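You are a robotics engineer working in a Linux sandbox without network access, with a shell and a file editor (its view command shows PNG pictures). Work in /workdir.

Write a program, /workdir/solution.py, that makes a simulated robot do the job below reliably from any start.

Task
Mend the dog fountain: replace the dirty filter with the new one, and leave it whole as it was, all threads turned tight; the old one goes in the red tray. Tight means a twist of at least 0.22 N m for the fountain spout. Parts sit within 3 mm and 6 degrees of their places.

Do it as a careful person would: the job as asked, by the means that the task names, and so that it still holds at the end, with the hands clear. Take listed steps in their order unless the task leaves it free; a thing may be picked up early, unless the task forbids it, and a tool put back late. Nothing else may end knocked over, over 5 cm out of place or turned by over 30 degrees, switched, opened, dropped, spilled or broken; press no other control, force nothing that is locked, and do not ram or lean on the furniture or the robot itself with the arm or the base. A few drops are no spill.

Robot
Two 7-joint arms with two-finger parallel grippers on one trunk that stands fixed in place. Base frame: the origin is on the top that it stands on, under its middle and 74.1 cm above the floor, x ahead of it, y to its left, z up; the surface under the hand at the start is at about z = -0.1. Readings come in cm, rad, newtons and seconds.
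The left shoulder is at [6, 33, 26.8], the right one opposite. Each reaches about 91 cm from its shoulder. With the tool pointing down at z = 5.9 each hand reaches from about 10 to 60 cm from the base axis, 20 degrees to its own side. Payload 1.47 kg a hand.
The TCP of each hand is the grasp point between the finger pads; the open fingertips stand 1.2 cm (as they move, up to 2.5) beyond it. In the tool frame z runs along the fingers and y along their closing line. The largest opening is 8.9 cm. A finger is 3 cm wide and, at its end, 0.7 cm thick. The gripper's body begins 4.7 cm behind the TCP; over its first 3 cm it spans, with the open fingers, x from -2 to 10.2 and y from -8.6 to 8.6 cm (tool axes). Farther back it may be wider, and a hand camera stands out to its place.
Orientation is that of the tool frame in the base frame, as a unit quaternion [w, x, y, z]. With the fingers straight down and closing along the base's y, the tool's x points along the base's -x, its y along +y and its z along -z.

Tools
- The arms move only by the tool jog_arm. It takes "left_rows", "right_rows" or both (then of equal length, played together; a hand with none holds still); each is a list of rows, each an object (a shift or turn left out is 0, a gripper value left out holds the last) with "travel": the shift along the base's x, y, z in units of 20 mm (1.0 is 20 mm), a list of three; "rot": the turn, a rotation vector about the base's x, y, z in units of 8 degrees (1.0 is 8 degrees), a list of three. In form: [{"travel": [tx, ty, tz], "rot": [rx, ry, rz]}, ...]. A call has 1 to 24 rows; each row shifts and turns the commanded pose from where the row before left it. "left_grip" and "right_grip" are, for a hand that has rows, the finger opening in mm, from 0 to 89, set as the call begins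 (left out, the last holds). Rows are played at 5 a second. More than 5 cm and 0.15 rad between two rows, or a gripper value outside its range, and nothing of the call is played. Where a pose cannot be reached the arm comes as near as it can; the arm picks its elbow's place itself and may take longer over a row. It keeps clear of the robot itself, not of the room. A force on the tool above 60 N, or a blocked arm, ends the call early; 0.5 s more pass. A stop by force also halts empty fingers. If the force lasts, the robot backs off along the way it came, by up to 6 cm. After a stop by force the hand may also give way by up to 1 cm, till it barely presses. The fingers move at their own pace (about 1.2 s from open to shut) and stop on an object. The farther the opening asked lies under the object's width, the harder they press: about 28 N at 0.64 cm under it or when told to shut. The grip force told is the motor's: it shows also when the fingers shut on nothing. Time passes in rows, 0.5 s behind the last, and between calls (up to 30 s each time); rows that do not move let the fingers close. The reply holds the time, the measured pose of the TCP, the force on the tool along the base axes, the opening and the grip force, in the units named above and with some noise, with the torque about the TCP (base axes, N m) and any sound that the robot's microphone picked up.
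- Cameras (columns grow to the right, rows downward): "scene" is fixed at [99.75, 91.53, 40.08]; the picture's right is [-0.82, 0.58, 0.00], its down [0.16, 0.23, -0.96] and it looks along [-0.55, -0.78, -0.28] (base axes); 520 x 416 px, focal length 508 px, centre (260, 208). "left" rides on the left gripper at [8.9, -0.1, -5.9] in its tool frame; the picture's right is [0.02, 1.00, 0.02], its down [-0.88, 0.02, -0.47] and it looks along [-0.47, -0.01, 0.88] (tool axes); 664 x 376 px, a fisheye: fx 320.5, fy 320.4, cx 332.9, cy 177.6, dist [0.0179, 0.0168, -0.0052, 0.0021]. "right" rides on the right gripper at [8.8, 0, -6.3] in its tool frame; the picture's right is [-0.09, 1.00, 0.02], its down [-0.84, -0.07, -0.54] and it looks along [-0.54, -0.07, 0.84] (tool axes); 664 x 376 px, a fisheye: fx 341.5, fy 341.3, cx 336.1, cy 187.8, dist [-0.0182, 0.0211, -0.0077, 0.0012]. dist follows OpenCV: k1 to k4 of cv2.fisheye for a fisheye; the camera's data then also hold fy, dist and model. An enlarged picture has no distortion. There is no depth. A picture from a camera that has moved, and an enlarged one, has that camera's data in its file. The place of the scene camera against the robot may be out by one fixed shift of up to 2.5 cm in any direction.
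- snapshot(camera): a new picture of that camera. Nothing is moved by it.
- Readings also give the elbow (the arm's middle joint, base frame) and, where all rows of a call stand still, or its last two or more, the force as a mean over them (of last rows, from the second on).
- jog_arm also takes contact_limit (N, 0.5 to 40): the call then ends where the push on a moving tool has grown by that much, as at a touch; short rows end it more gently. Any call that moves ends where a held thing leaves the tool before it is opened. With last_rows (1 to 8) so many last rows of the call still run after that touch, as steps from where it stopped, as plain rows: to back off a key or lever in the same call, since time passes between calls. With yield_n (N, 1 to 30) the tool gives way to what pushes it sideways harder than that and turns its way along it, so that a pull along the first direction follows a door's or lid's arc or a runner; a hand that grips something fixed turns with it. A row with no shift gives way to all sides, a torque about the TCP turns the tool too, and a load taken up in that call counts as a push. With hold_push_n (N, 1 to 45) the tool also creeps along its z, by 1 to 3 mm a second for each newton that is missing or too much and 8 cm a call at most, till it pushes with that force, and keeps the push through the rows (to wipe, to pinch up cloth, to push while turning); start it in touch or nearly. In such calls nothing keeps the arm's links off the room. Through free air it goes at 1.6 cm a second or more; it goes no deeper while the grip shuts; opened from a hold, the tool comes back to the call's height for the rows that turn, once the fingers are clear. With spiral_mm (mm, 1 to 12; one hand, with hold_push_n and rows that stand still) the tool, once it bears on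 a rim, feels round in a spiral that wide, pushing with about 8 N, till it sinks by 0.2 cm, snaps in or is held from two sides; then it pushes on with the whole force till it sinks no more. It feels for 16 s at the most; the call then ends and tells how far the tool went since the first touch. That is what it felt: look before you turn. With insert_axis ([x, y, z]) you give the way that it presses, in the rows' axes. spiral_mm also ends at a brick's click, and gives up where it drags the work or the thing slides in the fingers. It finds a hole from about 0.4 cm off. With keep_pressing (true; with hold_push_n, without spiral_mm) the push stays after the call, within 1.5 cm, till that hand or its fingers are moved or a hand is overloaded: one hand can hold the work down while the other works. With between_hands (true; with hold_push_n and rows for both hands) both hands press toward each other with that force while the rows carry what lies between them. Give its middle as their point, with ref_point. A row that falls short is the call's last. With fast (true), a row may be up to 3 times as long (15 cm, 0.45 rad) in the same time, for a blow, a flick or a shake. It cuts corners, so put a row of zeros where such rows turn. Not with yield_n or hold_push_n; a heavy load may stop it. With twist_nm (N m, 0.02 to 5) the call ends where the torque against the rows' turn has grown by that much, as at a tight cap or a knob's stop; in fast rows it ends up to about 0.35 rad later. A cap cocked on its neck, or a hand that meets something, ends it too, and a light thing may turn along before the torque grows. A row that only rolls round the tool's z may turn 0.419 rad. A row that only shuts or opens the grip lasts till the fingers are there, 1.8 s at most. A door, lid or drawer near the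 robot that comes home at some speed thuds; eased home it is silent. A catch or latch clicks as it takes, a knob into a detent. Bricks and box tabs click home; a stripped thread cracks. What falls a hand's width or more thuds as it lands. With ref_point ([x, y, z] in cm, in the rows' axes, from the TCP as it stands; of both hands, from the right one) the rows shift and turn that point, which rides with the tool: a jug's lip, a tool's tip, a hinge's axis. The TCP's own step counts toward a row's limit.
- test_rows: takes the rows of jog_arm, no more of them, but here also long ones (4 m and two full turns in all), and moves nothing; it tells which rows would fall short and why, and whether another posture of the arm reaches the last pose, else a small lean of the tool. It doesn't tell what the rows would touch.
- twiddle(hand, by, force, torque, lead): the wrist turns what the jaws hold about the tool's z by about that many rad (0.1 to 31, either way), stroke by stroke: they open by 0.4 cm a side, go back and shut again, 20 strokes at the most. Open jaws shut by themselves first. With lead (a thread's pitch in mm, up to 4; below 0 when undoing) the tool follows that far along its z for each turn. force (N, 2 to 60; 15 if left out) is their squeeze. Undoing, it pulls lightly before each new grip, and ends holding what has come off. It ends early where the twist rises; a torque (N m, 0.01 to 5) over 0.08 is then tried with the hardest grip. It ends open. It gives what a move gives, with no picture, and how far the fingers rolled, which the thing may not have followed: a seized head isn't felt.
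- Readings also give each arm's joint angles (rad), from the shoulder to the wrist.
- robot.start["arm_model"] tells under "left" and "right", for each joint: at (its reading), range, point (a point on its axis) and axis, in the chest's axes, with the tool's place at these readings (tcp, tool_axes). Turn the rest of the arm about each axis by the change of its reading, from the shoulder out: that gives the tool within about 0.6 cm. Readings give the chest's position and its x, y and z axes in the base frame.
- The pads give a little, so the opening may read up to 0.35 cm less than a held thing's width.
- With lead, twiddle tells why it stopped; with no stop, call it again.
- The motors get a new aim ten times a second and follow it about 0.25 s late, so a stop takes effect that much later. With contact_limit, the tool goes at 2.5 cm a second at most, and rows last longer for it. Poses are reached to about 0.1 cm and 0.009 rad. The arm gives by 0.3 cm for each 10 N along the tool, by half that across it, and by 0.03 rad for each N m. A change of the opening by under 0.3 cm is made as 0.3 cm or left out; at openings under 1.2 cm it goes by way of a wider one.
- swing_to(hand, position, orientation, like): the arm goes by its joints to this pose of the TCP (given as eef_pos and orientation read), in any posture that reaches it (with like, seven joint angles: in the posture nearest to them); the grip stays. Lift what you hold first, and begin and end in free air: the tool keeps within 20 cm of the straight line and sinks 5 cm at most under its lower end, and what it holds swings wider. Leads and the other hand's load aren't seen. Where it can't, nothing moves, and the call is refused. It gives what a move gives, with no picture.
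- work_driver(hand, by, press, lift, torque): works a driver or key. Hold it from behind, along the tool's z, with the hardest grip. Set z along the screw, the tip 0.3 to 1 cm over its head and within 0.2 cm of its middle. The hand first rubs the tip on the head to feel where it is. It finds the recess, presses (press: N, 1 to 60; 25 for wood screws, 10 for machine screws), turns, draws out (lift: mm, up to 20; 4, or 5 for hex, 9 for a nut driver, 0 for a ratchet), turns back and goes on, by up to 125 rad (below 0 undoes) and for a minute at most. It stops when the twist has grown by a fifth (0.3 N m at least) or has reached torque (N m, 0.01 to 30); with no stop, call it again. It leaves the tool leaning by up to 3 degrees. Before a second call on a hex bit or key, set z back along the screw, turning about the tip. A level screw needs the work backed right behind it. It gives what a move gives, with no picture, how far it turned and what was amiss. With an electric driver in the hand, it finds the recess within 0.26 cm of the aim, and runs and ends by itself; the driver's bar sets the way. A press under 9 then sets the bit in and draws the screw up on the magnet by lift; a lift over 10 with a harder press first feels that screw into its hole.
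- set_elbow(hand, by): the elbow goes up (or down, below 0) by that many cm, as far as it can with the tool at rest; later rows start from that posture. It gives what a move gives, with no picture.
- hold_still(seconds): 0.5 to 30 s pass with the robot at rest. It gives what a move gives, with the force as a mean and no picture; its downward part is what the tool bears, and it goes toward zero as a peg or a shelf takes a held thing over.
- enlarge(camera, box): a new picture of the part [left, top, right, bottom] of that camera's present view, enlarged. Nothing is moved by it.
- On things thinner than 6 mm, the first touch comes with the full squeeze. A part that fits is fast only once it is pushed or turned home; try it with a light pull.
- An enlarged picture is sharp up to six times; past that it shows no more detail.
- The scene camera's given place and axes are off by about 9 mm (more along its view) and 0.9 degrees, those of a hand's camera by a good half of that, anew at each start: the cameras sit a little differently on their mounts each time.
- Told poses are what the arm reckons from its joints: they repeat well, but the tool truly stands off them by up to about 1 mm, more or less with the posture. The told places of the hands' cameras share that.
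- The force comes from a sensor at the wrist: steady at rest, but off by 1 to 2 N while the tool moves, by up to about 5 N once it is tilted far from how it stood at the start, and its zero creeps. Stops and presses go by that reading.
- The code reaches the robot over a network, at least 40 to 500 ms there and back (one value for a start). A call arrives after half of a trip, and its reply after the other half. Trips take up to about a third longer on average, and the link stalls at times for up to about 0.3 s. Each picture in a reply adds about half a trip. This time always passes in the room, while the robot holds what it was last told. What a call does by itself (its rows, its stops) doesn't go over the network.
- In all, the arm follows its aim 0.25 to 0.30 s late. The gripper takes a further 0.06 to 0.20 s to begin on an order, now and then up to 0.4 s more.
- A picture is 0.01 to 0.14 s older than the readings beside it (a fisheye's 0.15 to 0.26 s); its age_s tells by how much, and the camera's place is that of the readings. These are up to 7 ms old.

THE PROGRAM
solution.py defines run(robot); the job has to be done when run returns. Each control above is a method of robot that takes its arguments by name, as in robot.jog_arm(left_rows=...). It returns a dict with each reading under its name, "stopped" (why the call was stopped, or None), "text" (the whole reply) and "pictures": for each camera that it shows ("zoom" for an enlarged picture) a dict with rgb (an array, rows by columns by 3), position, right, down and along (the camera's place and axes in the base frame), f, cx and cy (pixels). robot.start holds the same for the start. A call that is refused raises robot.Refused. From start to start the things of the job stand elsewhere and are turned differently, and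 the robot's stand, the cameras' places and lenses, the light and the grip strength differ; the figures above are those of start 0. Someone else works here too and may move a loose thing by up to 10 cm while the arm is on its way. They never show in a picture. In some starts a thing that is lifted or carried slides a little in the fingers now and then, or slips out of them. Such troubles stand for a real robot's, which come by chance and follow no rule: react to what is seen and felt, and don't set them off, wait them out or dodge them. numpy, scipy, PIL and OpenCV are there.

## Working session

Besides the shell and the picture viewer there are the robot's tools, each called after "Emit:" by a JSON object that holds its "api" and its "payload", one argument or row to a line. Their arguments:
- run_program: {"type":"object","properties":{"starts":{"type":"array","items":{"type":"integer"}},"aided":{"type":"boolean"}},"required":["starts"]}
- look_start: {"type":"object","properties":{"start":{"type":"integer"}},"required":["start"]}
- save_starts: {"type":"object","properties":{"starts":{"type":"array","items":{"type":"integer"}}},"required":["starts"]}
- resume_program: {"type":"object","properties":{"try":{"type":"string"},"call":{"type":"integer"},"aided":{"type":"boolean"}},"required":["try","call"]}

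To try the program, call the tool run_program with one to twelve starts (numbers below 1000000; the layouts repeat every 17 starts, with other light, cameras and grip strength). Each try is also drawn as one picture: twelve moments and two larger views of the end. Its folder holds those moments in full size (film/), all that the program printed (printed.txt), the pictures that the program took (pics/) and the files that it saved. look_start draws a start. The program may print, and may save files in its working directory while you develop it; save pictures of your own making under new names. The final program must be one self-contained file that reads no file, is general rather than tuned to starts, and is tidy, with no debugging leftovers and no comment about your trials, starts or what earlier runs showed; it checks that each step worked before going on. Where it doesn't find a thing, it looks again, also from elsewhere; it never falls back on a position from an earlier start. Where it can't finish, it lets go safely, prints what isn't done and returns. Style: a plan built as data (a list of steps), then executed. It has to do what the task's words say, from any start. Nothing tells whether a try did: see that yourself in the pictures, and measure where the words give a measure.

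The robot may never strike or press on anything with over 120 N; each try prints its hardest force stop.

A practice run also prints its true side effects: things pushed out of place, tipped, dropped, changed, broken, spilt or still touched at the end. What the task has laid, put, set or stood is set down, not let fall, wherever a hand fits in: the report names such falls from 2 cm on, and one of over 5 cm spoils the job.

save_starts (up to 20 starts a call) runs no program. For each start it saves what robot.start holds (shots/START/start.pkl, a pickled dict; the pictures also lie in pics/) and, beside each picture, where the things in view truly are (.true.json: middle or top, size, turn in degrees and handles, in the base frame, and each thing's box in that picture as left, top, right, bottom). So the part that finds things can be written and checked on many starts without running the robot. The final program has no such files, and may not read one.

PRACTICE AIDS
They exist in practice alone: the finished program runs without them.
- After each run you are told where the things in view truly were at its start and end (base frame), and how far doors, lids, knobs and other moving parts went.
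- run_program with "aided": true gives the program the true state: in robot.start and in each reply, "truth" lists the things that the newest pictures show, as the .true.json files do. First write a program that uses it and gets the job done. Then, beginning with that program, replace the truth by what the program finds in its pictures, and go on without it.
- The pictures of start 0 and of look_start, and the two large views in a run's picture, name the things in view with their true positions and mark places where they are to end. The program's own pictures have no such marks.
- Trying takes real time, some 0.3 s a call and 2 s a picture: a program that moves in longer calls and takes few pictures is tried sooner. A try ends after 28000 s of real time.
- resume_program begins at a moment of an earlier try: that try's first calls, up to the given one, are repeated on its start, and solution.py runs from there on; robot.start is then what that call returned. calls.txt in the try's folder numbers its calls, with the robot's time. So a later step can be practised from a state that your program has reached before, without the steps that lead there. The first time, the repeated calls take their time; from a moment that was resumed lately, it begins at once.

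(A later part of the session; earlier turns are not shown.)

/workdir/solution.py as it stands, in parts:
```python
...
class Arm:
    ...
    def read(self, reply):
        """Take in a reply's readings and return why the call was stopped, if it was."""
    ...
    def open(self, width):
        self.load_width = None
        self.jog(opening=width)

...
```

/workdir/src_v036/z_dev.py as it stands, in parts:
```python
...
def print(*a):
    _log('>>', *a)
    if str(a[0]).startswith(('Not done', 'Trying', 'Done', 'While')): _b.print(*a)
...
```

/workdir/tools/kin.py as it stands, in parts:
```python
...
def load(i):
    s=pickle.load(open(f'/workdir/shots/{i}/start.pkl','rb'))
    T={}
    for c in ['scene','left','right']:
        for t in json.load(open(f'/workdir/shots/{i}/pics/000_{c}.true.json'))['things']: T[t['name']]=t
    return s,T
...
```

Emit:
{"api": "run_program", "payload": {
  "starts": [212,213,214,215,216,217,218,219,220,221,222,223]
}}

```text
start 212: the program ran to its end; ended at 598 s after 326 calls; force stops 0; side effects: none; picture: runs/036_start212/film.png
truly, at the start (base frame, cm): fountain bowl middle [47.4, 16.2, 5.4], turned -163.0 degrees; new filter middle [89.8, 10.8, 1.5], turned -14.0 degrees; filter cage middle [47.4, 16.2, 5.1], turned -163.0 degrees; drinking dish middle [47.4, 16.2, 8.3], turned -163.0 degrees; fountain spout middle [47.4, 16.2, 10.8], turned -163.0 degrees; dirty filter middle [47.4, 16.2, 4.8], turned -163.0 degrees; fountain scrap top [21.4, 5.8, -0.2], turned 154.0 degrees; dog fountain leaflet middle [55.6, -10.4, 12.7], turned -179.0 degrees; yellow t-shirt middle [62.4, -33.2, 2.6], its own corners (two of the hem, then the upper outer ends) [[61.8, -25.3, -0.5], [62.8, -32.5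, -0.5], [52.6, -38.3, -0.5], [70.0, -27.7, -0.5]], the middle of its top edge [60.3, -41.6, -0.1], 20% lying open; red tray middle [21.4, 5.8, 1.2], turned 154.0 degrees
truly, at the end (base frame, cm): fountain bowl middle [48.0, 15.9, 5.4], turned -166.0 degrees; new filter middle [48.0, 15.9, 4.8], turned -106.0 degrees; filter cage middle [48.0, 15.8, 5.1], turned -166.0 degrees; drinking dish middle [48.0, 15.8, 8.3], turned -166.0 degrees; fountain spout middle [48.0, 15.9, 10.8], turned 120.0 degrees; dirty filter middle [21.3, 5.7, 1.5], turned 106.0 degrees; fountain scrap top [21.4, 5.8, -0.2], turned 154.0 degrees
Done: the new filter is in, the spout is tight and the old filter is in the red tray.

start 213: the program ran to its end; ended at 751 s after 379 calls; force stops 0; side effects: none; picture: runs/036_start213/film.png
truly, at the start (base frame, cm): fountain bowl middle [49.3, 14.9, 6.9], turned 146.0 degrees; new filter middle [85.0, -1.6, 2.3], turned 176.0 degrees; filter cage middle [49.3, 14.9, 6.6], turned 146.0 degrees; drinking dish middle [49.3, 14.9, 10.2], turned 146.0 degrees; fountain spout middle [49.3, 14.9, 13.3], turned -113.0 degrees; dirty filter middle [49.3, 14.9, 6.2], turned 146.0 degrees; fountain scrap top [17.0, 7.6, 0.3], turned 170.0 degrees; dog fountain leaflet middle [49.0, -18.8, 13.2], turned 166.0 degrees; red tray middle [17.0, 7.6, 1.7], turned 170.0 degrees
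truly, at the end (base frame, cm): fountain bowl middle [49.0, 15.0, 6.9], turned 149.0 degrees; new filter middle [49.0, 15.0, 6.2], turned 102.0 degrees; filter cage middle [49.1, 15.0, 6.5], turned 148.0 degrees; drinking dish middle [49.1, 15.0, 10.2], turned 146.0 degrees; fountain spout middle [49.0, 15.0, 13.2], turned 92.0 degrees; dirty filter middle [17.1, 7.6, 2.3], turned 81.0 degrees; fountain scrap top [17.0, 7.6, 0.3], turned 170.0 degrees; dog fountain leaflet middle [49.0, -18.8, 13.2], turned 166.0 degrees; yellow t-shirt middle [51.7, -41.7, 3.1], its own corners (two of the hem, then the upper outer ends) [[52.6, -33.8, 0.1], [52.2, -41.0, 0.1], [41.1, -44.8, 0.1], [60.2, -37.6, 0.1]], the middle of its top edge [48.0, -49.5, 0.5], 20% lying open
Done: the new filter is in, the spout is tight and the old filter is in the red tray.

start 214: the program ran to its end; ended at 628 s after 334 calls; force stops 0; side effects: none; picture: runs/036_start214/film.png
truly, at the start (base frame, cm): fountain bowl middle [50.3, 13.3, 5.7], turned -164.0 degrees; new filter middle [80.5, -1.1, 1.8], turned 138.0 degrees; drinking dish middle [50.3, 13.3, 8.7], turned -164.0 degrees; fountain spout middle [50.3, 13.3, 11.4], turned 85.0 degrees; fountain scrap top [17.5, 13.0, 0.1], turned 172.0 degrees; dog fountain leaflet middle [44.4, -12.3, 13.0], turned 168.0 degrees; red tray middle [17.5, 13.0, 1.4], turned 172.0 degrees; yellow t-shirt middle [46.5, -37.1, 2.9], its own corners (two of the hem, then the upper outer ends) [[47.6, -29.3, -0.1], [47.0, -36.5, -0.1], [35.9, -40.0, -0.2], [55.1, -33.3, -0.2]], the middle of its top edge [42.6, -44.9, 0.2], 20% lying open
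truly, at the end (base frame, cm): fountain bowl middle [51.2, 12.3, 5.7], turned -170.0 degrees; filter cage middle [51.3, 12.3, 5.5], turned -168.0 degrees; drinking dish middle [51.3, 12.3, 8.6], turned -168.0 degrees; fountain spout middle [51.2, 12.3, 11.2], turned 88.0 degrees; yellow t-shirt middle [46.5, -37.1, 2.9], its own corners (two of the hem, then the upper outer ends) [[47.6, -29.3, -0.1], [47.0, -36.5, -0.1], [35.9, -40.0, -0.2], [55.1, -33.3, -0.2]], the middle of its top edge [42.6, -44.9, 0.2], 20% lying open; dog fountain leaflet middle [44.4, -12.3, 13.0], turned 168.0 degrees
Done: the new filter is in, the spout is tight and the old filter is in the red tray.

start 215: the program ran to its end; ended at 659 s after 323 calls; force stops 0; side effects: none; picture: runs/036_start215/film.png
truly, at the start (base frame, cm): fountain bowl middle [48.8, 27.8, 6.0], turned -173.0 degrees; new filter middle [77.4, 28.4, 1.9], turned 72.0 degrees; filter cage middle [48.8, 27.8, 5.7], turned -173.0 degrees; drinking dish middle [48.8, 27.8, 8.9], turned -173.0 degrees; fountain spout middle [48.8, 27.8, 11.6], turned -81.0 degrees; dirty filter middle [48.8, 27.8, 5.4], turned -173.0 degrees; fountain scrap top [17.5, 12.4, 0.3], turned -164.0 degrees; dog fountain leaflet middle [52.4, -0.7, 13.1], turned -167.0 degrees; red tray middle [17.5, 12.4, 1.7], turned -164.0 degrees
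truly, at the end (base frame, cm): fountain bowl middle [49.8, 26.9, 6.0], turned 180.0 degrees; new filter middle [49.8, 26.9, 5.4], turned -137.0 degrees; filter cage middle [49.9, 26.9, 5.7], turned 177.0 degrees; drinking dish middle [49.9, 26.9, 8.9], turned 177.0 degrees; fountain spout middle [49.8, 26.9, 11.6], turned 155.0 degrees; dirty filter middle [17.6, 12.3, 2.0], turned 58.0 degrees; fountain scrap top [17.5, 12.3, 0.3], turned -164.0 degrees; dog fountain leaflet middle [52.4, -0.7, 13.1], turned -167.0 degrees
Done: the new filter is in, the spout is tight and the old filter is in the red tray.

start 216: the program ran to its end; ended at 859 s after 452 calls; force stops 0; side effects: none; picture: runs/036_start216/film.png
truly, at the start (base frame, cm): fountain bowl middle [54.5, 16.4, 6.4], turned 168.0 degrees; new filter middle [88.5, 5.5, 1.9], turned 30.0 degrees; filter cage middle [54.5, 16.4, 6.1], turned 168.0 degrees; drinking dish middle [54.5, 16.4, 9.7], turned 168.0 degrees; fountain spout middle [54.5, 16.4, 12.8], turned 108.0 degrees; dirty filter middle [54.5, 16.4, 5.8], turned 168.0 degrees; fountain scrap top [20.3, 7.5, 0.0], turned 162.0 degrees; dog fountain leaflet middle [55.5, -8.5, 12.9], turned 176.0 degrees; red tray middle [20.3, 7.5, 1.3], turned 162.0 degrees; yellow t-shirt middle [59.5, -34.2, 2.8], its own corners (two of the hem, then the upper outer ends) [[59.6, -26.3, -0.3], [60.0, -33.5, -0.3], [49.4, -38.5, -0.3], [67.5, -29.2, -0.3]], the middle of its top edge [56.8, -42.4, 0.1], 20% lying open
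truly, at the end (base frame, cm): fountain bowl middle [54.8, 16.0, 6.4], turned 168.0 degrees; new filter middle [54.8, 16.0, 5.8], turned -48.0 degrees; filter cage middle [54.8, 16.1, 6.1], turned 162.0 degrees; drinking dish middle [54.8, 16.0, 9.7], turned 168.0 degrees; fountain spout middle [54.8, 16.0, 12.6], turned 59.0 degrees; dirty filter middle [20.1, 7.6, 1.9], turned 101.0 degrees; fountain scrap top [20.3, 7.5, 0.0], turned 162.0 degrees; dog fountain leaflet middle [55.3, -8.5, 12.9], turned 176.0 degrees
Trying to fit the new filter: the left fingers stopped at 0.0 cm, not at 5.2
Done: the new filter is in, the spout is tight and the old filter is in the red tray.

start 217: the program ran to its end; ended at 595 s after 338 calls; force stops 0; side effects: none; picture: runs/036_start217/film.png
truly, at the start (base frame, cm): fountain bowl middle [53.5, 14.8, 5.8], turned 173.0 degrees; new filter middle [86.9, -4.5, 1.8], turned 41.0 degrees; filter cage middle [53.5, 14.8, 5.5], turned 173.0 degrees; drinking dish middle [53.5, 14.8, 8.7], turned 173.0 degrees; fountain spout middle [53.5, 14.8, 11.3], turned -102.0 degrees; dirty filter middle [53.5, 14.8, 5.2], turned 173.0 degrees; fountain scrap top [19.8, 13.8, 0.2], turned 151.0 degrees; dog fountain leaflet middle [52.8, -12.4, 13.0], turned 173.0 degrees; red tray middle [19.8, 13.8, 1.5], turned 151.0 degrees
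truly, at the end (base frame, cm): fountain bowl middle [53.8, 14.6, 5.8], turned 170.0 degrees; new filter middle [53.9, 14.5, 5.2], turned -37.0 degrees; filter cage middle [53.9, 14.5, 5.5], turned 165.0 degrees; drinking dish middle [53.9, 14.5, 8.7], turned 165.0 degrees; fountain spout middle [53.8, 14.6, 11.3], turned 60.0 degrees; dirty filter middle [19.9, 13.8, 1.8], turned 88.0 degrees; fountain scrap top [19.8, 13.8, 0.2], turned 151.0 degrees; dog fountain leaflet middle [52.8, -12.4, 13.0], turned 173.0 degrees; yellow t-shirt middle [55.5, -38.0, 2.9], its own corners (two of the hem, then the upper outer ends) [[56.1, -30.1, -0.1], [56.0, -37.4, -0.1], [45.0, -41.5, -0.1], [63.9, -33.7, -0.1]], the middle of its top edge [52.1, -46.0, 0.3], 20% lying open
Done: the new filter is in, the spout is tight and the old filter is in the red tray.

start 218: the program ran to its end; ended at 629 s after 310 calls; force stops 0; side effects: none; picture: runs/036_start218/film.png
truly, at the start (base frame, cm): fountain bowl middle [42.2, 23.9, 5.0], turned 173.0 degrees; new filter middle [73.8, 26.7, 1.1], turned 76.0 degrees; filter cage middle [42.2, 23.9, 4.8], turned 173.0 degrees; drinking dish middle [42.2, 23.9, 7.9], turned 173.0 degrees; fountain spout middle [42.2, 23.9, 10.6], turned -40.0 degrees; dirty filter middle [42.2, 23.9, 4.5], turned 173.0 degrees; fountain scrap top [10.6, 16.4, -0.6], turned -150.0 degrees; dog fountain leaflet middle [47.7, -1.8, 12.3], turned -171.0 degrees; yellow t-shirt middle [58.2, -23.1, 2.2], its own corners (two of the hem, then the upper outer ends) [[56.4, -15.4, -0.8], [58.5, -22.4, -0.8], [49.4, -29.7, -0.9], [64.8, -16.4, -0.9]], the middle of its top edge [57.4, -31.7, -0.5], 20% lying open
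truly, at the end (base frame, cm): fountain bowl middle [42.0, 23.7, 5.0], turned 173.0 degrees; new filter middle [42.0, 23.7, 4.5], turned -144.0 degrees; filter cage middle [42.1, 23.7, 4.7], turned 172.0 degrees; drinking dish middle [42.1, 23.7, 7.9], turned 172.0 degrees; fountain spout middle [42.0, 23.7, 10.5], turned 95.0 degrees; dirty filter middle [10.7, 16.5, 1.1], turned 39.0 degrees; fountain scrap top [10.6, 16.4, -0.6], turned -150.0 degrees; dog fountain leaflet middle [47.7, -1.8, 12.3], turned -171.0 degrees
Done: the new filter is in, the spout is tight and the old filter is in the red tray.

start 219: the program ran to its end; ended at 599 s after 312 calls; force stops 0; side effects: none; picture: runs/036_start219/film.png
truly, at the start (base frame, cm): fountain bowl middle [49.4, 14.5, 5.3], turned 165.0 degrees; new filter middle [83.4, 7.5, 1.2], turned 147.0 degrees; filter cage middle [49.4, 14.5, 5.0], turned 165.0 degrees; drinking dish middle [49.4, 14.5, 8.3], turned 165.0 degrees; fountain spout middle [49.4, 14.5, 11.0], turned -97.0 degrees; dirty filter middle [49.4, 14.5, 4.7], turned 165.0 degrees; fountain scrap top [17.2, 8.9, -0.5], turned -129.0 degrees; dog fountain leaflet middle [48.8, -13.9, 12.3], turned -178.0 degrees; red tray middle [17.2, 8.9, 0.9], turned -129.0 degrees; yellow t-shirt middle [57.0, -34.6, 2.3], its own corners (two of the hem, then the upper outer ends) [[56.4, -26.7, -0.8], [57.4, -33.9, -0.8], [47.3, -39.7, -0.8], [64.6, -28.9, -0.8]], the middle of its top edge [54.9, -43.0, -0.4], 20% lying open
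truly, at the end (base frame, cm): fountain bowl middle [49.7, 13.9, 5.3], turned 168.0 degrees; new filter middle [49.7, 13.9, 4.7], turned 95.0 degrees; filter cage middle [49.7, 13.8, 5.0], turned 167.0 degrees; drinking dish middle [49.7, 13.8, 8.3], turned 167.0 degrees; fountain spout middle [49.7, 13.9, 10.9], turned 48.0 degrees; dirty filter middle [17.3, 8.8, 1.2], turned 74.0 degrees; fountain scrap top [17.2, 8.9, -0.5], turned -129.0 degrees; dog fountain leaflet middle [48.8, -13.9, 12.3], turned -178.0 degrees
Done: the new filter is in, the spout is tight and the old filter is in the red tray.

start 220: the program ran to its end; ended at 678 s after 362 calls; force stops 0; side effects: none; picture: runs/036_start220/film.png
truly, at the start (base frame, cm): fountain bowl middle [52.1, 27.0, 6.3], turned 152.0 degrees; new filter middle [83.6, 12.6, 2.1], turned 77.0 degrees; filter cage middle [52.1, 27.0, 6.0], turned 152.0 degrees; drinking dish middle [52.1, 27.0, 9.4], turned 152.0 degrees; fountain spout middle [52.1, 27.0, 12.3], turned 31.0 degrees; dirty filter middle [52.1, 27.0, 5.7], turned 152.0 degrees; fountain scrap top [16.3, 15.4, 0.3], turned -166.0 degrees; dog fountain leaflet middle [52.0, -2.9, 13.1], turned -179.0 degrees
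truly, at the end (base frame, cm): fountain bowl middle [52.8, 26.9, 6.3], turned 152.0 degrees; new filter middle [52.8, 26.9, 5.7], turned 41.0 degrees; filter cage middle [52.9, 26.9, 6.0], turned 152.0 degrees; drinking dish middle [52.9, 26.9, 9.4], turned 157.0 degrees; fountain spout middle [52.8, 26.9, 12.2], turned 60.0 degrees; dirty filter middle [16.4, 15.6, 2.1], turned 34.0 degrees; fountain scrap top [16.3, 15.4, 0.3], turned -166.0 degrees; dog fountain leaflet middle [52.0, -2.9, 13.1], turned -179.0 degrees
Done: the new filter is in, the spout is tight and the old filter is in the red tray.

start 221: the program ran to its end; ended at 642 s after 334 calls; force stops 0; side effects: none; picture: runs/036_start221/film.png
truly, at the start (base frame, cm): fountain bowl middle [57.9, 28.3, 5.9], turned -166.0 degrees; new filter middle [83.3, 19.3, 2.0], turned -120.0 degrees; filter cage middle [57.9, 28.3, 5.7], turned -166.0 degrees; drinking dish middle [57.9, 28.3, 8.9], turned -166.0 degrees; fountain spout middle [57.9, 28.3, 11.7], turned -113.0 degrees; dirty filter middle [57.9, 28.3, 5.4], turned -166.0 degrees; fountain scrap top [17.2, 13.4, 0.3], turned -168.0 degrees; dog fountain leaflet middle [54.2, 1.8, 13.2], turned -171.0 degrees; red tray middle [17.2, 13.4, 1.6], turned -168.0 degrees; yellow t-shirt middle [61.4, -24.2, 3.1], its own corners (two of the hem, then the upper outer ends) [[60.5, -16.3, 0.1], [61.8, -23.5, 0.1], [51.9, -29.7, 0.0], [68.8, -18.3, 0.0]], the middle of its top edge [59.7, -32.7, 0.4], 20% lying open
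truly, at the end (base frame, cm): fountain bowl middle [57.8, 28.1, 5.9], turned -165.0 degrees; new filter middle [57.8, 28.1, 5.4], turned -149.0 degrees; filter cage middle [57.8, 28.2, 5.7], turned -172.0 degrees; drinking dish middle [57.8, 28.2, 8.9], turned -172.0 degrees; fountain spout middle [57.8, 28.1, 11.4], turned 144.0 degrees; dirty filter middle [17.5, 13.5, 2.0], turned 72.0 degrees; fountain scrap top [17.2, 13.4, 0.3], turned -168.0 degrees; dog fountain leaflet middle [54.2, 1.8, 13.2], turned -171.0 degrees
Done: the new filter is in, the spout is tight and the old filter is in the red tray.

start 222: the program ran to its end; ended at 760 s after 403 calls; force stops 0; side effects: none; picture: runs/036_start222/film.png
truly, at the start (base frame, cm): fountain bowl middle [43.9, 20.5, 6.4], turned 149.0 degrees; new filter middle [72.4, -5.5, 1.9], turned 113.0 degrees; filter cage middle [43.9, 20.5, 6.1], turned 149.0 degrees; drinking dish middle [43.9, 20.5, 9.7], turned 149.0 degrees; fountain spout middle [43.9, 20.5, 12.9], turned 81.0 degrees; dirty filter middle [43.9, 20.5, 5.8], turned 149.0 degrees; fountain scrap top [9.2, 13.8, -0.1], turned -176.0 degrees; dog fountain leaflet middle [33.3, -10.0, 12.8], turned 169.0 degrees; yellow t-shirt middle [41.3, -33.8, 2.7], its own corners (two of the hem, then the upper outer ends) [[42.5, -25.9, -0.3], [41.8, -33.2, -0.3], [30.7, -36.5, -0.4], [50.0, -30.0, -0.4]], the middle of its top edge [37.4, -41.5, 0.0], 20% lying open
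truly, at the end (base frame, cm): fountain bowl middle [42.4, 20.6, 6.4], turned 156.0 degrees; new filter middle [42.5, 20.6, 5.8], turned 46.0 degrees; filter cage middle [42.4, 20.5, 6.1], turned 152.0 degrees; drinking dish middle [42.4, 20.5, 9.7], turned 149.0 degrees; fountain spout middle [42.4, 20.6, 12.7], turned 44.0 degrees; dirty filter middle [9.3, 13.9, 1.9], turned 21.0 degrees; yellow t-shirt middle [41.3, -33.8, 2.7], its own corners (two of the hem, then the upper outer ends) [[42.5, -25.9, -0.3], [41.8, -33.2, -0.3], [30.7, -36.5, -0.4], [50.0, -30.0, -0.4]], the middle of its top edge [37.4, -41.5, 0.0], 20% lying open; dog fountain leaflet middle [33.3, -10.0, 12.8], turned 169.0 degrees
Trying to fit the new filter: the left fingers stopped at 0.0 cm, not at 5.3
Done: the new filter is in, the spout is tight and the old filter is in the red tray.

start 223: the program ran to its end; ended at 633 s after 335 calls; force stops 0; side effects: none; picture: runs/036_start223/film.png
truly, at the start (base frame, cm): fountain bowl middle [45.6, 24.5, 5.9], turned -167.0 degrees; new filter middle [81.6, 3.0, 1.9], turned 139.0 degrees; filter cage middle [45.6, 24.5, 5.6], turned -167.0 degrees; drinking dish middle [45.6, 24.5, 8.9], turned -167.0 degrees; fountain spout middle [45.6, 24.5, 11.5], turned -167.0 degrees; dirty filter middle [45.6, 24.5, 5.3], turned -167.0 degrees; fountain scrap top [17.7, 9.3, 0.2], turned -177.0 degrees; dog fountain leaflet middle [48.5, -7.3, 13.0], turned -178.0 degrees; red tray middle [17.7, 9.3, 1.6], turned -177.0 degrees; yellow t-shirt middle [56.2, -31.4, 3.0], its own corners (two of the hem, then the upper outer ends) [[55.5, -23.5, -0.1], [56.5, -30.7, -0.1], [46.4, -36.6, -0.1], [63.7, -25.7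, -0.1]], the middle of its top edge [54.1, -39.8, 0.3], 20% lying open
truly, at the end (base frame, cm): fountain bowl middle [45.5, 24.2, 5.9], turned -167.0 degrees; new filter middle [45.5, 24.2, 5.3], turned 101.0 degrees; filter cage middle [45.6, 24.1, 5.6], turned -168.0 degrees; drinking dish middle [45.6, 24.1, 8.9], turned -168.0 degrees; fountain spout middle [45.5, 24.2, 11.5], turned 146.0 degrees; dirty filter middle [17.6, 9.1, 1.9], turned 51.0 degrees; fountain scrap top [17.7, 9.3, 0.2], turned -177.0 degrees; dog fountain leaflet middle [48.5, -7.3, 13.0], turned -178.0 degrees; yellow t-shirt middle [56.2, -31.4, 3.0], its own corners (two of the hem, then the upper outer ends) [[55.5, -23.5, -0.1], [56.5, -30.7, -0.1], [46.4, -36.6, -0.1], [63.7, -25.7, -0.1]], the middle of its top edge [54.1, -39.8, 0.3], 20% lying open
Done: the new filter is in, the spout is tight and the old filter is in the red tray.
```

View /workdir/runs/036_start214/film.png

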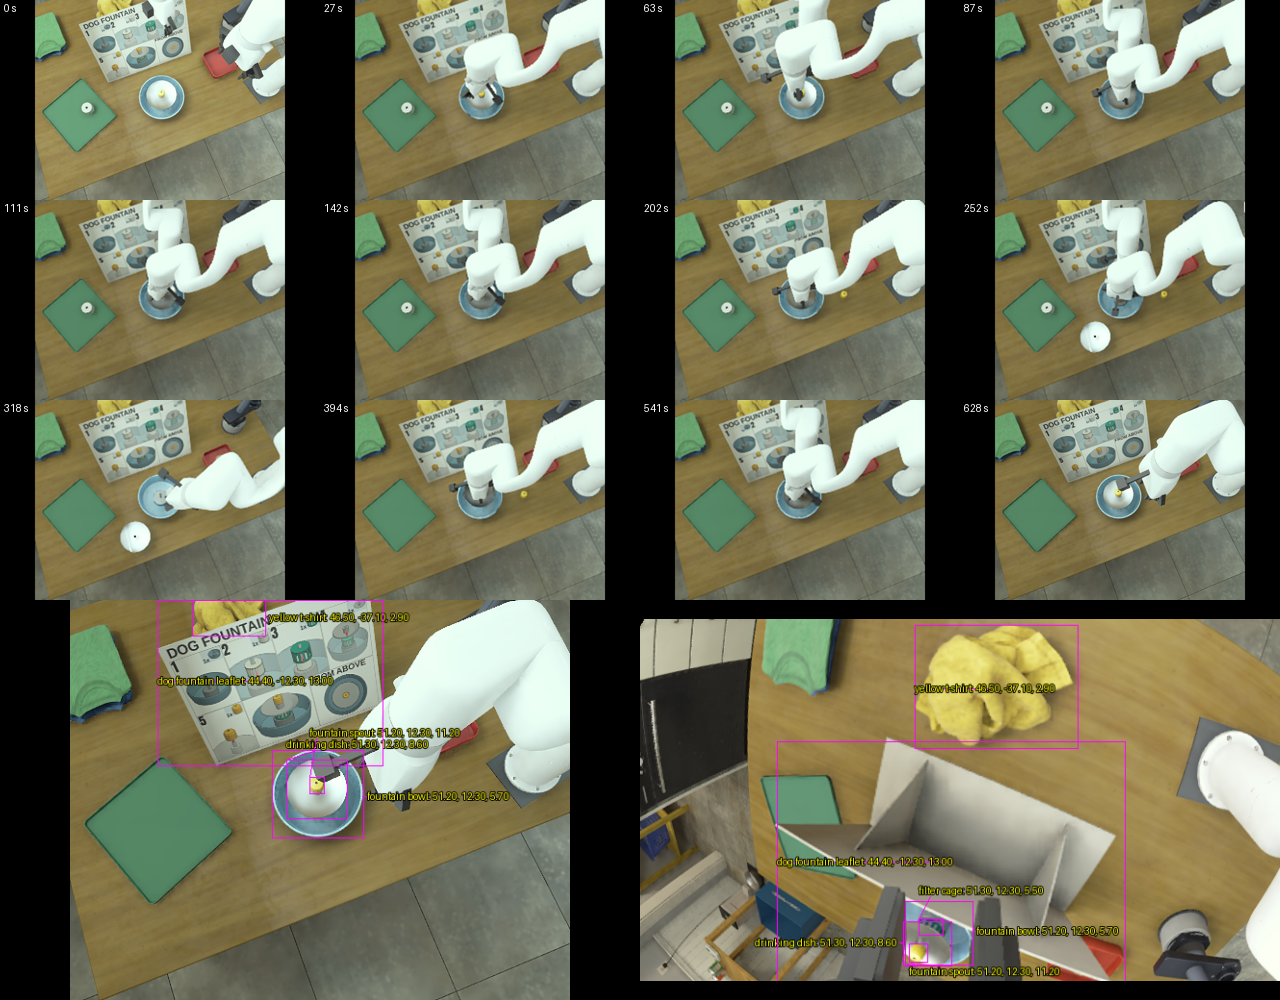

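```bash
cd /workdir && python3 - <<'E'
import dis,builtins,types,pickle,glob,sys
s=open('solution.py').read(); g={}; exec(s,g)
def walk(c):
    for i in dis.get_instructions(c):
        if i.opname in('LOAD_GLOBAL',) and i.argval not in g and not hasattr(builtins,i.argval): print('undefined',c.co_name,i.argval)
    for k in c.co_consts:
        if isinstance(k,types.CodeType): walk(k)
walk(compile(s,'s','exec')); print('globals checked',sys.version[:6])
import re
for d in sorted(glob.glob('runs/031_*')+glob.glob('runs/035_*')):
    R=[c for c in pickle.load(open(d+'/rec.pkl','rb')) if 'twist_nm' in c[1]][-2:]
    print(d[5:],[(c[1]['twist_nm'],c[2]['left_moment'][2],'torque' in (c[2]['stopped'] or '')) for c in R])
print(R[-1][2]['stopped'])
E
ls runs/036_start214; tail -22 runs/036_start214/calls.txt | head -8
```

```text
globals checked 3.13.1
031_start200 [(0.42, -0.28, True), (0.3, -0.07, True)]
031_start201 [(0.42, -0.21, True), (0.3, 0.0, True)]
031_start202 [(0.42, -0.23, True), (0.3, -0.19, True)]
031_start203 [(0.42, -0.18, True), (0.3, -0.2, True)]
031_start204 [(0.42, -0.38, True), (0.3, -0.31, True)]
031_start205 [(0.42, -0.21, True), (0.3, -0.31, True)]
031_start206 [(0.42, 0.17, False), (0.3, -0.24, True)]
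031_start207 [(0.42, 0.1, False), (0.3, -0.24, True)]
031_start208 [(0.42, -0.33, True), (0.3, -0.23, True)]
031_start209 [(0.42, -0.31, True), (0.3, -0.02, True)]
031_start210 [(0.42, -0.3, True), (0.3, -0.17, True)]
031_start211 [(0.42, -0.3, True), (0.3, -0.34, True)]
035_start55 [(0.42, -0.38, True), (0.3, -0.31, True)]
035_start57 [(0.42, -0.13, True), (0.3, -0.36, True)]
035_start60 []
035_start61 [(0.42, -0.32, True), (0.3, -0.11, True)]
035_start63 [(0.42, -0.41, True), (0.3, -0.15, True)]
035_start65 [(0.42, -0.25, True), (0.3, -0.17, True)]
035_start66 [(0.42, -0.44, True), (0.3, -0.26, True)]
035_start67 [(0.42, 0.36, False), (0.3, -0.22, True)]
stopped in row 5 (left hand): the torque grew by the amount asked; the commanded pose is now the measured one
calls.txt
film
film.png
pics
printed.txt
solution.py
313 590.7 s jog_arm
314 593.2 s jog_arm
315 594.8 s jog_arm
316 597.9 s jog_arm
317 599.2 s jog_arm
318 601.5 s jog_arm
319 602.9 s jog_arm
320 604.0 s jog_arm
```

```bash
cd /workdir && md5sum solution.py && wc -l solution.py && ls runs | tail -15 && ls runs/036_start214 runs/036_start214/pics runs/036_start214/film && cat runs/036_start214/printed.txt
```

```text
26c11adc5d697baba57f180267c15fc3  solution.py
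1304 solution.py
035_start65
035_start66
035_start67
036_start212
036_start213
036_start214
036_start215
036_start216
036_start217
036_start218
036_start219
036_start220
036_start221
036_start222
036_start223
runs/036_start214:
calls.txt
film
film.png
pics
printed.txt
solution.py

runs/036_start214/film:
00_0s.png
01_27s.png
02_63s.png
03_87s.png
04_111s.png
05_142s.png
06_202s.png
07_252s.png
08_318s.png
09_394s.png
10_541s.png
11_628s.png

runs/036_start214/pics:
000_left.json
000_left.png
000_right.json
000_right.png
000_scene.json
000_scene.png
008_left.json
008_left.png
010_zoom.json
010_zoom.png
011_left.json
011_left.png
014_zoom.json
014_zoom.png
016_zoom.json
016_zoom.png
017_left.json
017_left.png
020_zoom.json
020_zoom.png
022_zoom.json
022_zoom.png
025_zoom.json
025_zoom.png
027_zoom.json
027_zoom.png
028_left.json
028_left.png
031_left.json
031_left.png
033_left.json
033_left.png
037_left.json
037_left.png
041_left.json
041_left.png
044_left.json
044_left.png
049_left.json
049_left.png
055_left.json
055_left.png
125_zoom.json
125_zoom.png
134_left.json
134_left.png
145_zoom.json
145_zoom.png
154_left.json
154_left.png
158_left.json
158_left.png
164_left.json
164_left.png
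178_left.json
178_left.png
181_zoom.json
181_zoom.png
190_left.json
190_left.png
192_left.json
192_left.png
193_zoom.json
193_zoom.png
197_zoom.json
197_zoom.png
206_left.json
206_left.png
209_zoom.json
209_zoom.png
221_left.json
221_left.png
232_left.json
232_left.png
234_left.json
234_left.png
235_zoom.json
235_zoom.png
237_zoom.json
237_zoom.png
247_zoom.json
247_zoom.png
259_left.json
259_left.png
269_left.json
269_left.png
270_zoom.json
270_zoom.png
273_zoom.json
273_zoom.png
282_left.json
282_left.png
284_zoom.json
284_zoom.png
295_left.json
295_left.png
304_left.json
304_left.png
308_left.json
308_left.png
314_left.json
314_left.png
375_zoom.json
375_zoom.png
Done: the new filter is in, the spout is tight and the old filter is in the red tray.
```

```bash
cd /workdir && sed -n 1,420p solution.py
```

```text
"""Replace the filter of the dog fountain.

The left hand looks and handles the parts; the right hand steadies the bowl.
Lengths are in cm, angles in rad, forces in N and twists in N m, all in the base frame.
"""
from dataclasses import dataclass, replace
from itertools import chain, product
from operator import itemgetter
from typing import Callable

import cv2
import numpy as np
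from scipy import ndimage
from scipy.optimize import least_squares
from scipy.spatial.transform import Rotation

UP = np.array([0.0, 0.0, 1.0])
ZERO = np.zeros(3)
DEG = np.pi / 180
SHOULDER = {"left": np.array([6.0, 33.0, 26.8]), "right": np.array([6.0, -33.0, 26.8])}
HAND_LENGTH, WRIST_OFFSET = 24.7, 7.6  # from the TCP to the wrist, along and across the tool's z
WRIST_RANGE = (14.5, 64.3)  # from the shoulder
TILTS, ROLLS = np.arange(-25, 46) * DEG, np.arange(-165, 166, 5) * DEG  # at which the left tool works on the table


def yellow(red, green, blue):
    return np.minimum(red, green) - blue - np.abs(red - green)


def white(red, green, blue):
    return np.minimum(np.minimum(red, green), blue)


def teal(red, green, blue):
    return np.minimum(green, 1.3 * blue) - red - np.maximum(blue - green, 0)


def tan(red, green, blue):
    return np.clip(4 * (green - blue), 0, np.minimum(red, green))


@dataclass(frozen=True, eq=False)
class Part:
    """A round part that is stacked on the fountain's stem."""
    name: str
    tint: Callable     # how strongly a colour speaks for it
    rings: np.ndarray  # radius and depth of its round edges, from the hole in its top outward and down
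    radius: float      # where the fingers take it
    span: float        # largest radius
    height: float
    seat: float        # height of its top over the table in the whole fountain
    push: float        # most force with which it is brought down the stem
    above: float       # how far over its top the TCP stands when it is gripped
    topple: int        # greatest lean in degrees in which it is sought; a filter is the same either way up

    def scaled(self, scale):
        sizes = ("rings", "radius", "span", "height", "seat")
        return replace(self, **{key: getattr(self, key) * scale for key in sizes})


# The fountain's proportions; its actual scale is measured.
SPOUT_RINGS = np.array([(0.3, 0), (1.4, 0.32), (1.6, 0.84), (1.59, 2.9), (0.55, 2.9)])
HUB_RINGS = np.array([(0.575, 0), (1.4, 0), (1.4, 2.28)])
CAGE_RINGS = np.array([(0.575, 0), (2.88, 0.05), (2.9, 4.12), (2.6, 4.2)])
FILTER_RINGS = np.array([(0.575, 0), (2.42, 0.05), (2.44, 3.55), (0.575, 3.6)])
PARTS = {part.name: part for part in (
    Part("spout", yellow, SPOUT_RINGS, 1.6, 1.6, 2.9, 13.7, 7, 0.2, 180),
    Part("dish", white, HUB_RINGS, 1.4, 6.8, 2.6, 10.8, 4, 0.55, 30),
    Part("cage", teal, CAGE_RINGS, 2.9, 2.9, 4.2, 8.2, 4, 0.5, 180),
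    Part("dirty filter", tan, FILTER_RINGS, 2.45, 2.45, 3.6, 7.6, 30, 0.1, 90),
    Part("new filter", white, FILTER_RINGS, 2.45, 2.45, 3.6, 7.6, 30, 0.2, 90),
)}
RIM_RADIUS, RIM_WIDTH, RIM_HEIGHT = 10.44, 0.45, 6.15
PUMP_RADIUS, PUMP_HEIGHT = 3.6, 4.0
STEM_HEIGHT = 12.8
PITCH = 0.2
TRAY_FLOOR = 0.4
SLACK = 2.4  # how far from its expected place a part is sought in an enlarged view
FINE_STEP, MAP_STEP = 0.1, 0.4  # of the grids on which parts are sought and the table is mapped


class Failed(Exception):
    """A step did not have the effect that it should."""


# ---------------------------------------------------------------- geometry

def heading(angle):
    """Level unit vector(s) at the given angle(s) from the base's x."""
    return np.stack([np.cos(angle), np.sin(angle), np.zeros_like(angle)], axis=-1)


def bearing(point, side="left"):
    """Direction(s) in which point(s) lie from a shoulder."""
    away = point - SHOULDER[side]
    return np.arctan2(away[..., 1], away[..., 0])


def unit(vectors):
    return vectors / (np.linalg.norm(vectors, axis=-1, keepdims=True) + 1e-12)


def at_height(point, z):
    return np.array([point[0], point[1], z])


def level_distance(a, b):
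    return np.linalg.norm((a - b)[..., :2], axis=-1)


def tool(yaw, tilt=0.0, roll=0.0):
    """Tool axes: fingers down and camera toward yaw, the tips swung that way by tilt, then rolled."""
    return Rotation.from_euler("ZYZ", [yaw, -tilt, roll]).as_matrix() @ np.diag([1.0, -1.0, -1.0])


def overreach(pos, rot):
    """By how much a pose is too far out for the left arm, or too near (below 0)."""
    back = pos - HAND_LENGTH * rot[:, 2] - SHOULDER["left"]
    wrist = back - WRIST_OFFSET * unit(back - (back @ rot[:, 2]) * rot[:, 2])
    span = np.hypot(*wrist[:2])
    return span - np.clip(span, *np.sqrt(np.maximum(np.square(WRIST_RANGE) - wrist[2] ** 2, 0)))


def within_reach(pos, rot):
    return pos - overreach(pos, rot) * heading(bearing(pos))


def reaching(point, tilt, lead):
    """The pose of the left tool, tilted outward, whose spot lead beyond the TCP lies right under a point."""
    yaw = bearing(point)
    return point - lead * max(np.sin(tilt), 0) * heading(yaw), tool(yaw, tilt)


def best_tilt(point, lead, wanted=0.0):
    """The tilt nearest to the wanted one at which a point is reached."""
    for tilt in sorted([wanted, *TILTS], key=lambda tilt: abs(tilt - wanted)):
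        if overreach(*reaching(point, tilt, lead)) == 0:
            return tilt
    raise Failed("the place is out of reach")


def fingertip(width):
    """How far the fingertips stand beyond the TCP at an opening."""
    return np.sqrt(5.5 ** 2 - (width / 2 - 0.9) ** 2) - 3.0


def level_grid(centre, half, step):
    """Points of a level square round centre; the first index runs along x."""
    ticks = np.arange(-round(half / step), round(half / step) + 1) * step
    x, y = np.meshgrid(ticks, ticks, indexing="ij")
    return centre + np.stack([x, y, np.zeros_like(x)], axis=-1)


def best_point(grid, score):
    return grid.reshape(-1, 3)[score.argmax()]


def intersect(sightings):
    """The point nearest to all lines (eye, point), and by how much the worst misses it."""
    eyes = [eye for eye, _ in sightings]
    ways = [unit(point - eye) for eye, point in sightings]
    across = [np.eye(3) - np.outer(way, way) for way in ways]
    best = np.linalg.lstsq(sum(across), sum(a @ eye for a, eye in zip(across, eyes)), rcond=None)[0]
    return best, max(np.linalg.norm(a @ (best - eye)) for a, eye in zip(across, eyes))


# ------------------------------------------------------------------ vision

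class View:
    """A picture, with its camera's place and axes corrected by a shift and a turn."""

    def __init__(self, picture, correction):
        self.picture = picture
        told = np.array([picture[key] for key in ("right", "down", "along")]).T
        self.eye = np.array(picture["position"]) + told @ correction[:3]
        self.axes = told @ Rotation.from_rotvec(correction[3:]).as_matrix()

    def project(self, points):
        lens = self.picture
        x, y, z = np.moveaxis((points - self.eye) @ self.axes, -1, 0)
        if lens.get("model") == "fisheye":
            off_axis = np.hypot(x, y) + 1e-9
            angle = np.arctan2(off_axis, z)
            gain = angle * np.polyval([*lens["dist"][::-1], 1.0], np.minimum(angle, 1.4) ** 2) / off_axis
            fy = lens["fy"]
        else:
            gain, fy = 1 / np.maximum(z, 1e-3), lens["f"]
        return np.stack([lens["cx"] + lens["f"] * gain * x, lens["cy"] + fy * gain * y], axis=-1)

    def colours(self, points):
        """The colours in which a 2-D array of points appears; NaN outside the picture."""
        pixels = (self.project(points) - 0.5).astype(np.float32)
        return cv2.remap(self.picture["rgb"].astype(np.float32), pixels, None, cv2.INTER_LINEAR,
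                         borderValue=(np.nan,) * 3)

    def slide(self, point, z):
        """The point at height z that appears where the given one does."""
        return self.eye + (point - self.eye) * (z - self.eye[2]) / (point[2] - self.eye[2])


@dataclass
class Rim:
    centre: np.ndarray
    radius: float


def fit_rim(view, centre, radius, slack, give):
    """The bowl's rim within slack of a guess; give is the share by which the radius may be off."""
    ways = heading(np.linspace(0, 2 * np.pi, 360, endpoint=False))
    spokes = ways.reshape(-1, 5, 3).mean(axis=1)
    basis = np.c_[spokes[:, :2], np.ones(len(spokes))]
    step = np.linalg.norm(centre - view.eye) / view.picture["f"] / 2

    def edges(band, step):
        offsets = np.arange(-round(band / step), round(band / step) + 1) * step
        total = 0.0
        for edge in (radius, radius * (1 - RIM_WIDTH / RIM_RADIUS)):
            rings = view.colours(centre + ways[:, None] * (edge + offsets)[:, None])
            rings = rings.reshape(len(spokes), 5, -1, 3).mean(axis=1)
            slope = np.nan_to_num(ndimage.gaussian_filter1d(rings, 1.5, axis=1, order=1, mode="nearest"))
            total += np.sqrt(np.linalg.norm(slope, axis=2))
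        return offsets, total

    while slack > 2 * step:
        coarse = max(step, slack / 10)
        offsets, strength = edges(2.5 * slack, coarse)
        ticks = np.linspace(-slack, slack, 15)
        trials = np.stack(np.meshgrid(ticks, ticks, ticks * min(1, give * radius / slack)), -1).reshape(-1, 3)
        index = np.clip(np.rint((trials @ basis.T - offsets[0]) / coarse).astype(int), 0, len(offsets) - 1)
        best = trials[strength[np.arange(len(spokes)), index].sum(axis=1).argmax()]
        centre, radius, slack = centre + at_height(best, 0), radius + best[2], slack / 4

    offsets, strength = edges(7 * step, step)
    weight = (strength / (strength.max(axis=1, keepdims=True) + 1e-9)) ** 12
    seen = strength.max(axis=1) > max(0.4 * np.percentile(strength.max(axis=1), 75), 0.7)
    if seen.sum() < 12:
        raise Failed("the bowl's rim can't be made out")
    found = weight[seen] @ offsets / weight[seen].sum(axis=1)
    limits = np.array([np.inf, np.inf, give * radius])
    fit = least_squares(lambda x: basis[seen] @ x - found, ZERO, bounds=(-limits, limits), loss="cauchy", f_scale=step)
    return Rim(centre + at_height(fit.x, 0), radius + fit.x[2])


@dataclass
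class Pose:
    """Where a part's top is and which way it faces."""
    part: Part
    top: np.ndarray
    axis: np.ndarray

    @property
    def middle(self):
        return self.top - self.axis * self.part.height / 2


def outline(view, pose):
    """Points on those edges of a part that a view shows, and the ways across these edges in the picture."""
    part, top, axis = pose.part, pose.top, pose.axis
    side = unit(np.cross(axis, view.eye - top))
    front = np.cross(side, axis)
    spokes = heading(np.linspace(0, 2 * np.pi, 40, endpoint=False))[:, :2] @ [side, front]
    radius, depth = part.rings.T[..., None, None]
    rings = top + radius * spokes - depth * axis
    normals = np.diff(depth, axis=0) * spokes + np.diff(radius, axis=0) * axis
    facing = np.pad(np.sum(normals * (view.eye - rings[1:]), axis=-1) > 0, ((1, 1), (0, 0)))
    shown = facing[1:] | facing[:-1]
    points, ways = rings[shown], np.broadcast_to(np.cross(axis, spokes), rings.shape)[shown]

    off_axis = front @ (view.eye - top)
    if off_axis > 2 * part.radius:  # the two flanks of its wall show as well
        first = np.diff(part.rings[:, 1]).argmax()
        wall = np.linspace(*part.rings[first:first + 2], int(16 * front @ unit(view.eye - top)))
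        for spoke in heading(np.arccos(part.radius / off_axis) * np.array([-1, 1]))[:, :2] @ [front, side]:
            points, ways = np.r_[points, top + wall @ [spoke, -axis]], np.r_[ways, np.tile(axis, (len(wall), 1))]

    pixels = view.project(points)
    inside = np.all((pixels > 0) & (pixels < view.picture["rgb"].shape[1::-1]), axis=-1)
    return points[inside], unit(view.project(points + 0.01 * ways) - pixels)[inside] @ [[0, 1], [-1, 0]]


class Edges:
    """The edges of a view, after a blur of so many pixels."""

    def __init__(self, view, blur):
        image = cv2.GaussianBlur(np.sqrt(view.picture["rgb"].astype(np.float32) + 10), (0, 0), blur)
        x, y = (cv2.Sobel(image, -1, *order, scale=blur / 8) for order in ((1, 0), (0, 1)))
        self.tensor = np.stack([(x * x - y * y).sum(axis=2), 2 * (x * y).sum(axis=2)], axis=-1)

    def strength(self, pixels, across):
        """How strongly the colour changes at a 2-D array of pixels, if it does so in about the given ways."""
        tensor = cv2.remap(self.tensor, (pixels - 0.5).astype(np.float32), None, cv2.INTER_LINEAR)
        x, y = across.T
        aligned = tensor[..., 0] * (x * x - y * y) + tensor[..., 1] * 2 * x * y
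        return np.sqrt(np.maximum(3 * aligned - 2 * np.linalg.norm(tensor, axis=-1), 0))


def snap_to_edges(view, edges, pose):
    """Refine a part's pose; return the share of its outline that then lies on edges, and the pose."""
    pixel = np.linalg.norm(pose.top - view.eye) / view.picture["f"]
    stiffness = 0.1 / (1.02 - (unit(pose.top - view.eye) @ pose.axis) ** 2)  # seen end-on, a lean hardly shows

    def misses(change):
        moved = pose.top + change[:3] + Rotation.from_rotvec(change[3:]).apply(points - pose.top)
        return np.r_[np.sum((view.project(moved) - found) * across, axis=1) * pixel * seen, stiffness * change[3:]]

    for band in (0.3, 0.2, 0.12, 0.07):
        points, across = outline(view, pose)
        if len(points) < 40:
            return 0.0, pose
        pixels, offsets = view.project(points), np.linspace(-band, band, 31) / pixel
        strength = edges.strength(pixels + offsets[:, None, None] * across, across) * np.hanning(41)[5:-5, None]
        found, seen = pixels + offsets[strength.argmax(axis=0), None] * across, strength.max(axis=0) > 0.1
        fit = least_squares(misses, np.zeros(6), loss="cauchy", f_scale=band / 3)
        pose = Pose(pose.part, pose.top + fit.x[:3], Rotation.from_rotvec(fit.x[3:]).apply(pose.axis))
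    return np.mean(seen & (np.abs(fit.fun[:-3]) < 0.04)), pose


def fit_part(view, guesses):
    """The pose, near one of the guesses, in which an enlarged view shows a part; or None."""
    step, sight = 0.15, guesses[0].middle - view.eye
    ticks = np.arange(-SLACK, SLACK + step / 2, step)
    shifts = np.stack(np.meshgrid(ticks, ticks, np.linspace(-0.18, 0.18, 7)), -1).reshape(-1, 3)
    shifts = shifts @ [*view.axes.T[:2], sight]
    edges = Edges(view, 0.6 * step * view.picture["f"] / np.linalg.norm(sight))
    trials = []
    for pose in guesses:
        points, across = outline(view, pose)
        if len(points) >= 40:
            score = np.tanh(edges.strength(view.project(points + shifts[:, None]), across) / 0.4).mean(axis=1)
            trials.append((score.max(), replace(pose, top=pose.top + shifts[score.argmax()])))
    edges = Edges(view, 1.5)
    fits = [snap_to_edges(view, edges, pose) for _, pose in sorted(trials, key=itemgetter(0))[-6:]]
    return max([(0.55, None), *fits], key=itemgetter(0))[1]


def attitudes(part, middle):
    """The poses in which a loose part may have come to rest round a point."""
    axes = [np.cos(lean) * UP + np.sin(lean) * heading(yaw)
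            for lean in np.arange(0, part.topple + 1, 30) * DEG
            for yaw in np.linspace(0, 2 * np.pi, 1 + int(30 * np.sin(lean) ** 2), endpoint=False)]
    return [Pose(part, middle + axis * part.height / 2, axis) for axis in axes]


def ring_mean(image, inner, outer):
    """Mean of an image over a ring round each pixel; NaN where most of the ring is unseen."""
    size = int(np.ceil(outer))
    distance = np.hypot(*np.mgrid[-size:size + 1, -size:size + 1])
    kernel = ((distance >= inner) & (distance <= outer)).astype(np.float32)
    kernel /= kernel.sum()
    total, seen = (cv2.filter2D(layer.astype(np.float32), -1, kernel, borderType=cv2.BORDER_CONSTANT)
                   for layer in (np.nan_to_num(image), np.isfinite(image)))
    return np.where(seen > 0.6, total / np.maximum(seen, 0.6), np.nan)


def hole_contrast(view, part, grid):
    """By what share each point is darker than an even face round it, for a hole of the part's size."""
    light, hole = view.colours(grid)[..., :2].mean(axis=-1), part.rings[0, 0]
    zone = (1.4 * hole / FINE_STEP, 0.8 * part.radius / FINE_STEP)
    face = ring_mean(light, *zone)
    mottle = np.sqrt(np.maximum(ring_mean(light ** 2, *zone) - face ** 2, 0))
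    return np.nan_to_num((face - mottle - ring_mean(light, 0, 0.7 * hole / FINE_STEP)) / (face + 20))


def find_spots(view, part, near, spread=np.inf):
    """Places level with a point that have a part's colour, size and hole, best first; beyond spread they count less."""
    grid = level_grid(near, 45, FINE_STEP)
    tint = part.tint(*np.moveaxis(view.colours(grid), -1, 0))
    edge = part.span + 0.2 * part.height
    body = ring_mean(tint, 0, 0.9 * part.span / FINE_STEP) - ring_mean(tint, edge / FINE_STEP, (edge + 1) / FINE_STEP)
    score = np.nan_to_num(body) * (1 + np.clip(10 * hole_contrast(view, part, grid + part.height / 2 * UP), 0, 2))
    score /= 1 + (level_distance(grid, near) / spread) ** 2
    peaks = (score == ndimage.maximum_filter(score, 41)) & (score > 30)
    return grid[peaks][np.argsort(-score[peaks])[:4]]


def shades(view, grid):
    """Redness, yellowness and brightness of points, as logarithms: a colour cast only shifts them."""
    red, green, blue = np.moveaxis(np.log(cv2.GaussianBlur(view.colours(grid), (3, 3), 0) + 8), -1, 0)
    return np.stack([red - green, (red + green) / 2 - blue, (red + green) / 2], axis=-1)


def find_blue_disc(view, near, radius, slack):
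    """The centre, within slack of a point, of the circle that is bluest inside against outside; or None."""
    step = 0.3
    grid = level_grid(near, slack + radius + 2, step)
    blue = shades(view, grid) @ (-0.5, -1, 0)
    inside, outside = (ring_mean(blue, edge / step, (edge + 2) / step) for edge in (radius - 2, radius))
    contrast = np.nan_to_num(inside - outside) * (level_distance(grid, near) <= slack)
    return best_point(grid, contrast) if contrast.max() > 0.2 else None


def bare_ground(views, grid, foot, inner, outer):
    """Which points of the grid join the ground in a ring round foot and, in some view, have its colour."""
    ring = (level_distance(grid, foot) > inner) & (level_distance(grid, foot) < outer)
    bare = np.zeros(ring.shape, bool)
    for view in views:
        shade = shades(view, grid)
        sample = shade[ring & np.isfinite(shade[..., 0])]
        if len(sample) > 50:
            warm = sample[:, 0] + sample[:, 1]
            ground = np.median(sample[warm >= np.percentile(warm, 30)], axis=0)
            bare |= np.linalg.norm((shade - ground) / (0.13, 0.22, 0.7), axis=-1) < 1
    labels = ndimage.label(ndimage.median_filter(bare, 5))[0]
    return labels == np.bincount(labels[ring], minlength=2)[1:].argmax() + 1


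def find_tray(view, z):
    """The middle of the best red square of a tray's size at height z, or None."""
    step = 0.2
    grid = level_grid(view.slide(view.eye + view.axes[:, 2], z), 40, step)
    redness = np.nan_to_num(shades(view, grid)[..., 0])
    strongest = cv2.blur(redness, (25, 25)).max()
    best, middle = 0.6, None
    for share in (0.6, 0.75):
        mask = ndimage.binary_opening(redness > max(share * strongest, 0.45), iterations=2)
        for contour in cv2.findContours(mask.astype(np.uint8), cv2.RETR_EXTERNAL, cv2.CHAIN_APPROX_SIMPLE)[0]:
            (column, row), sides, _ = cv2.minAreaRect(contour)
            short, long = np.sort(sides) * step
            squareness = cv2.contourArea(cv2.convexHull(contour)) * step ** 2 / max(long, 1) ** 2
            if short > 8 and long < 20 and squareness > best:
```

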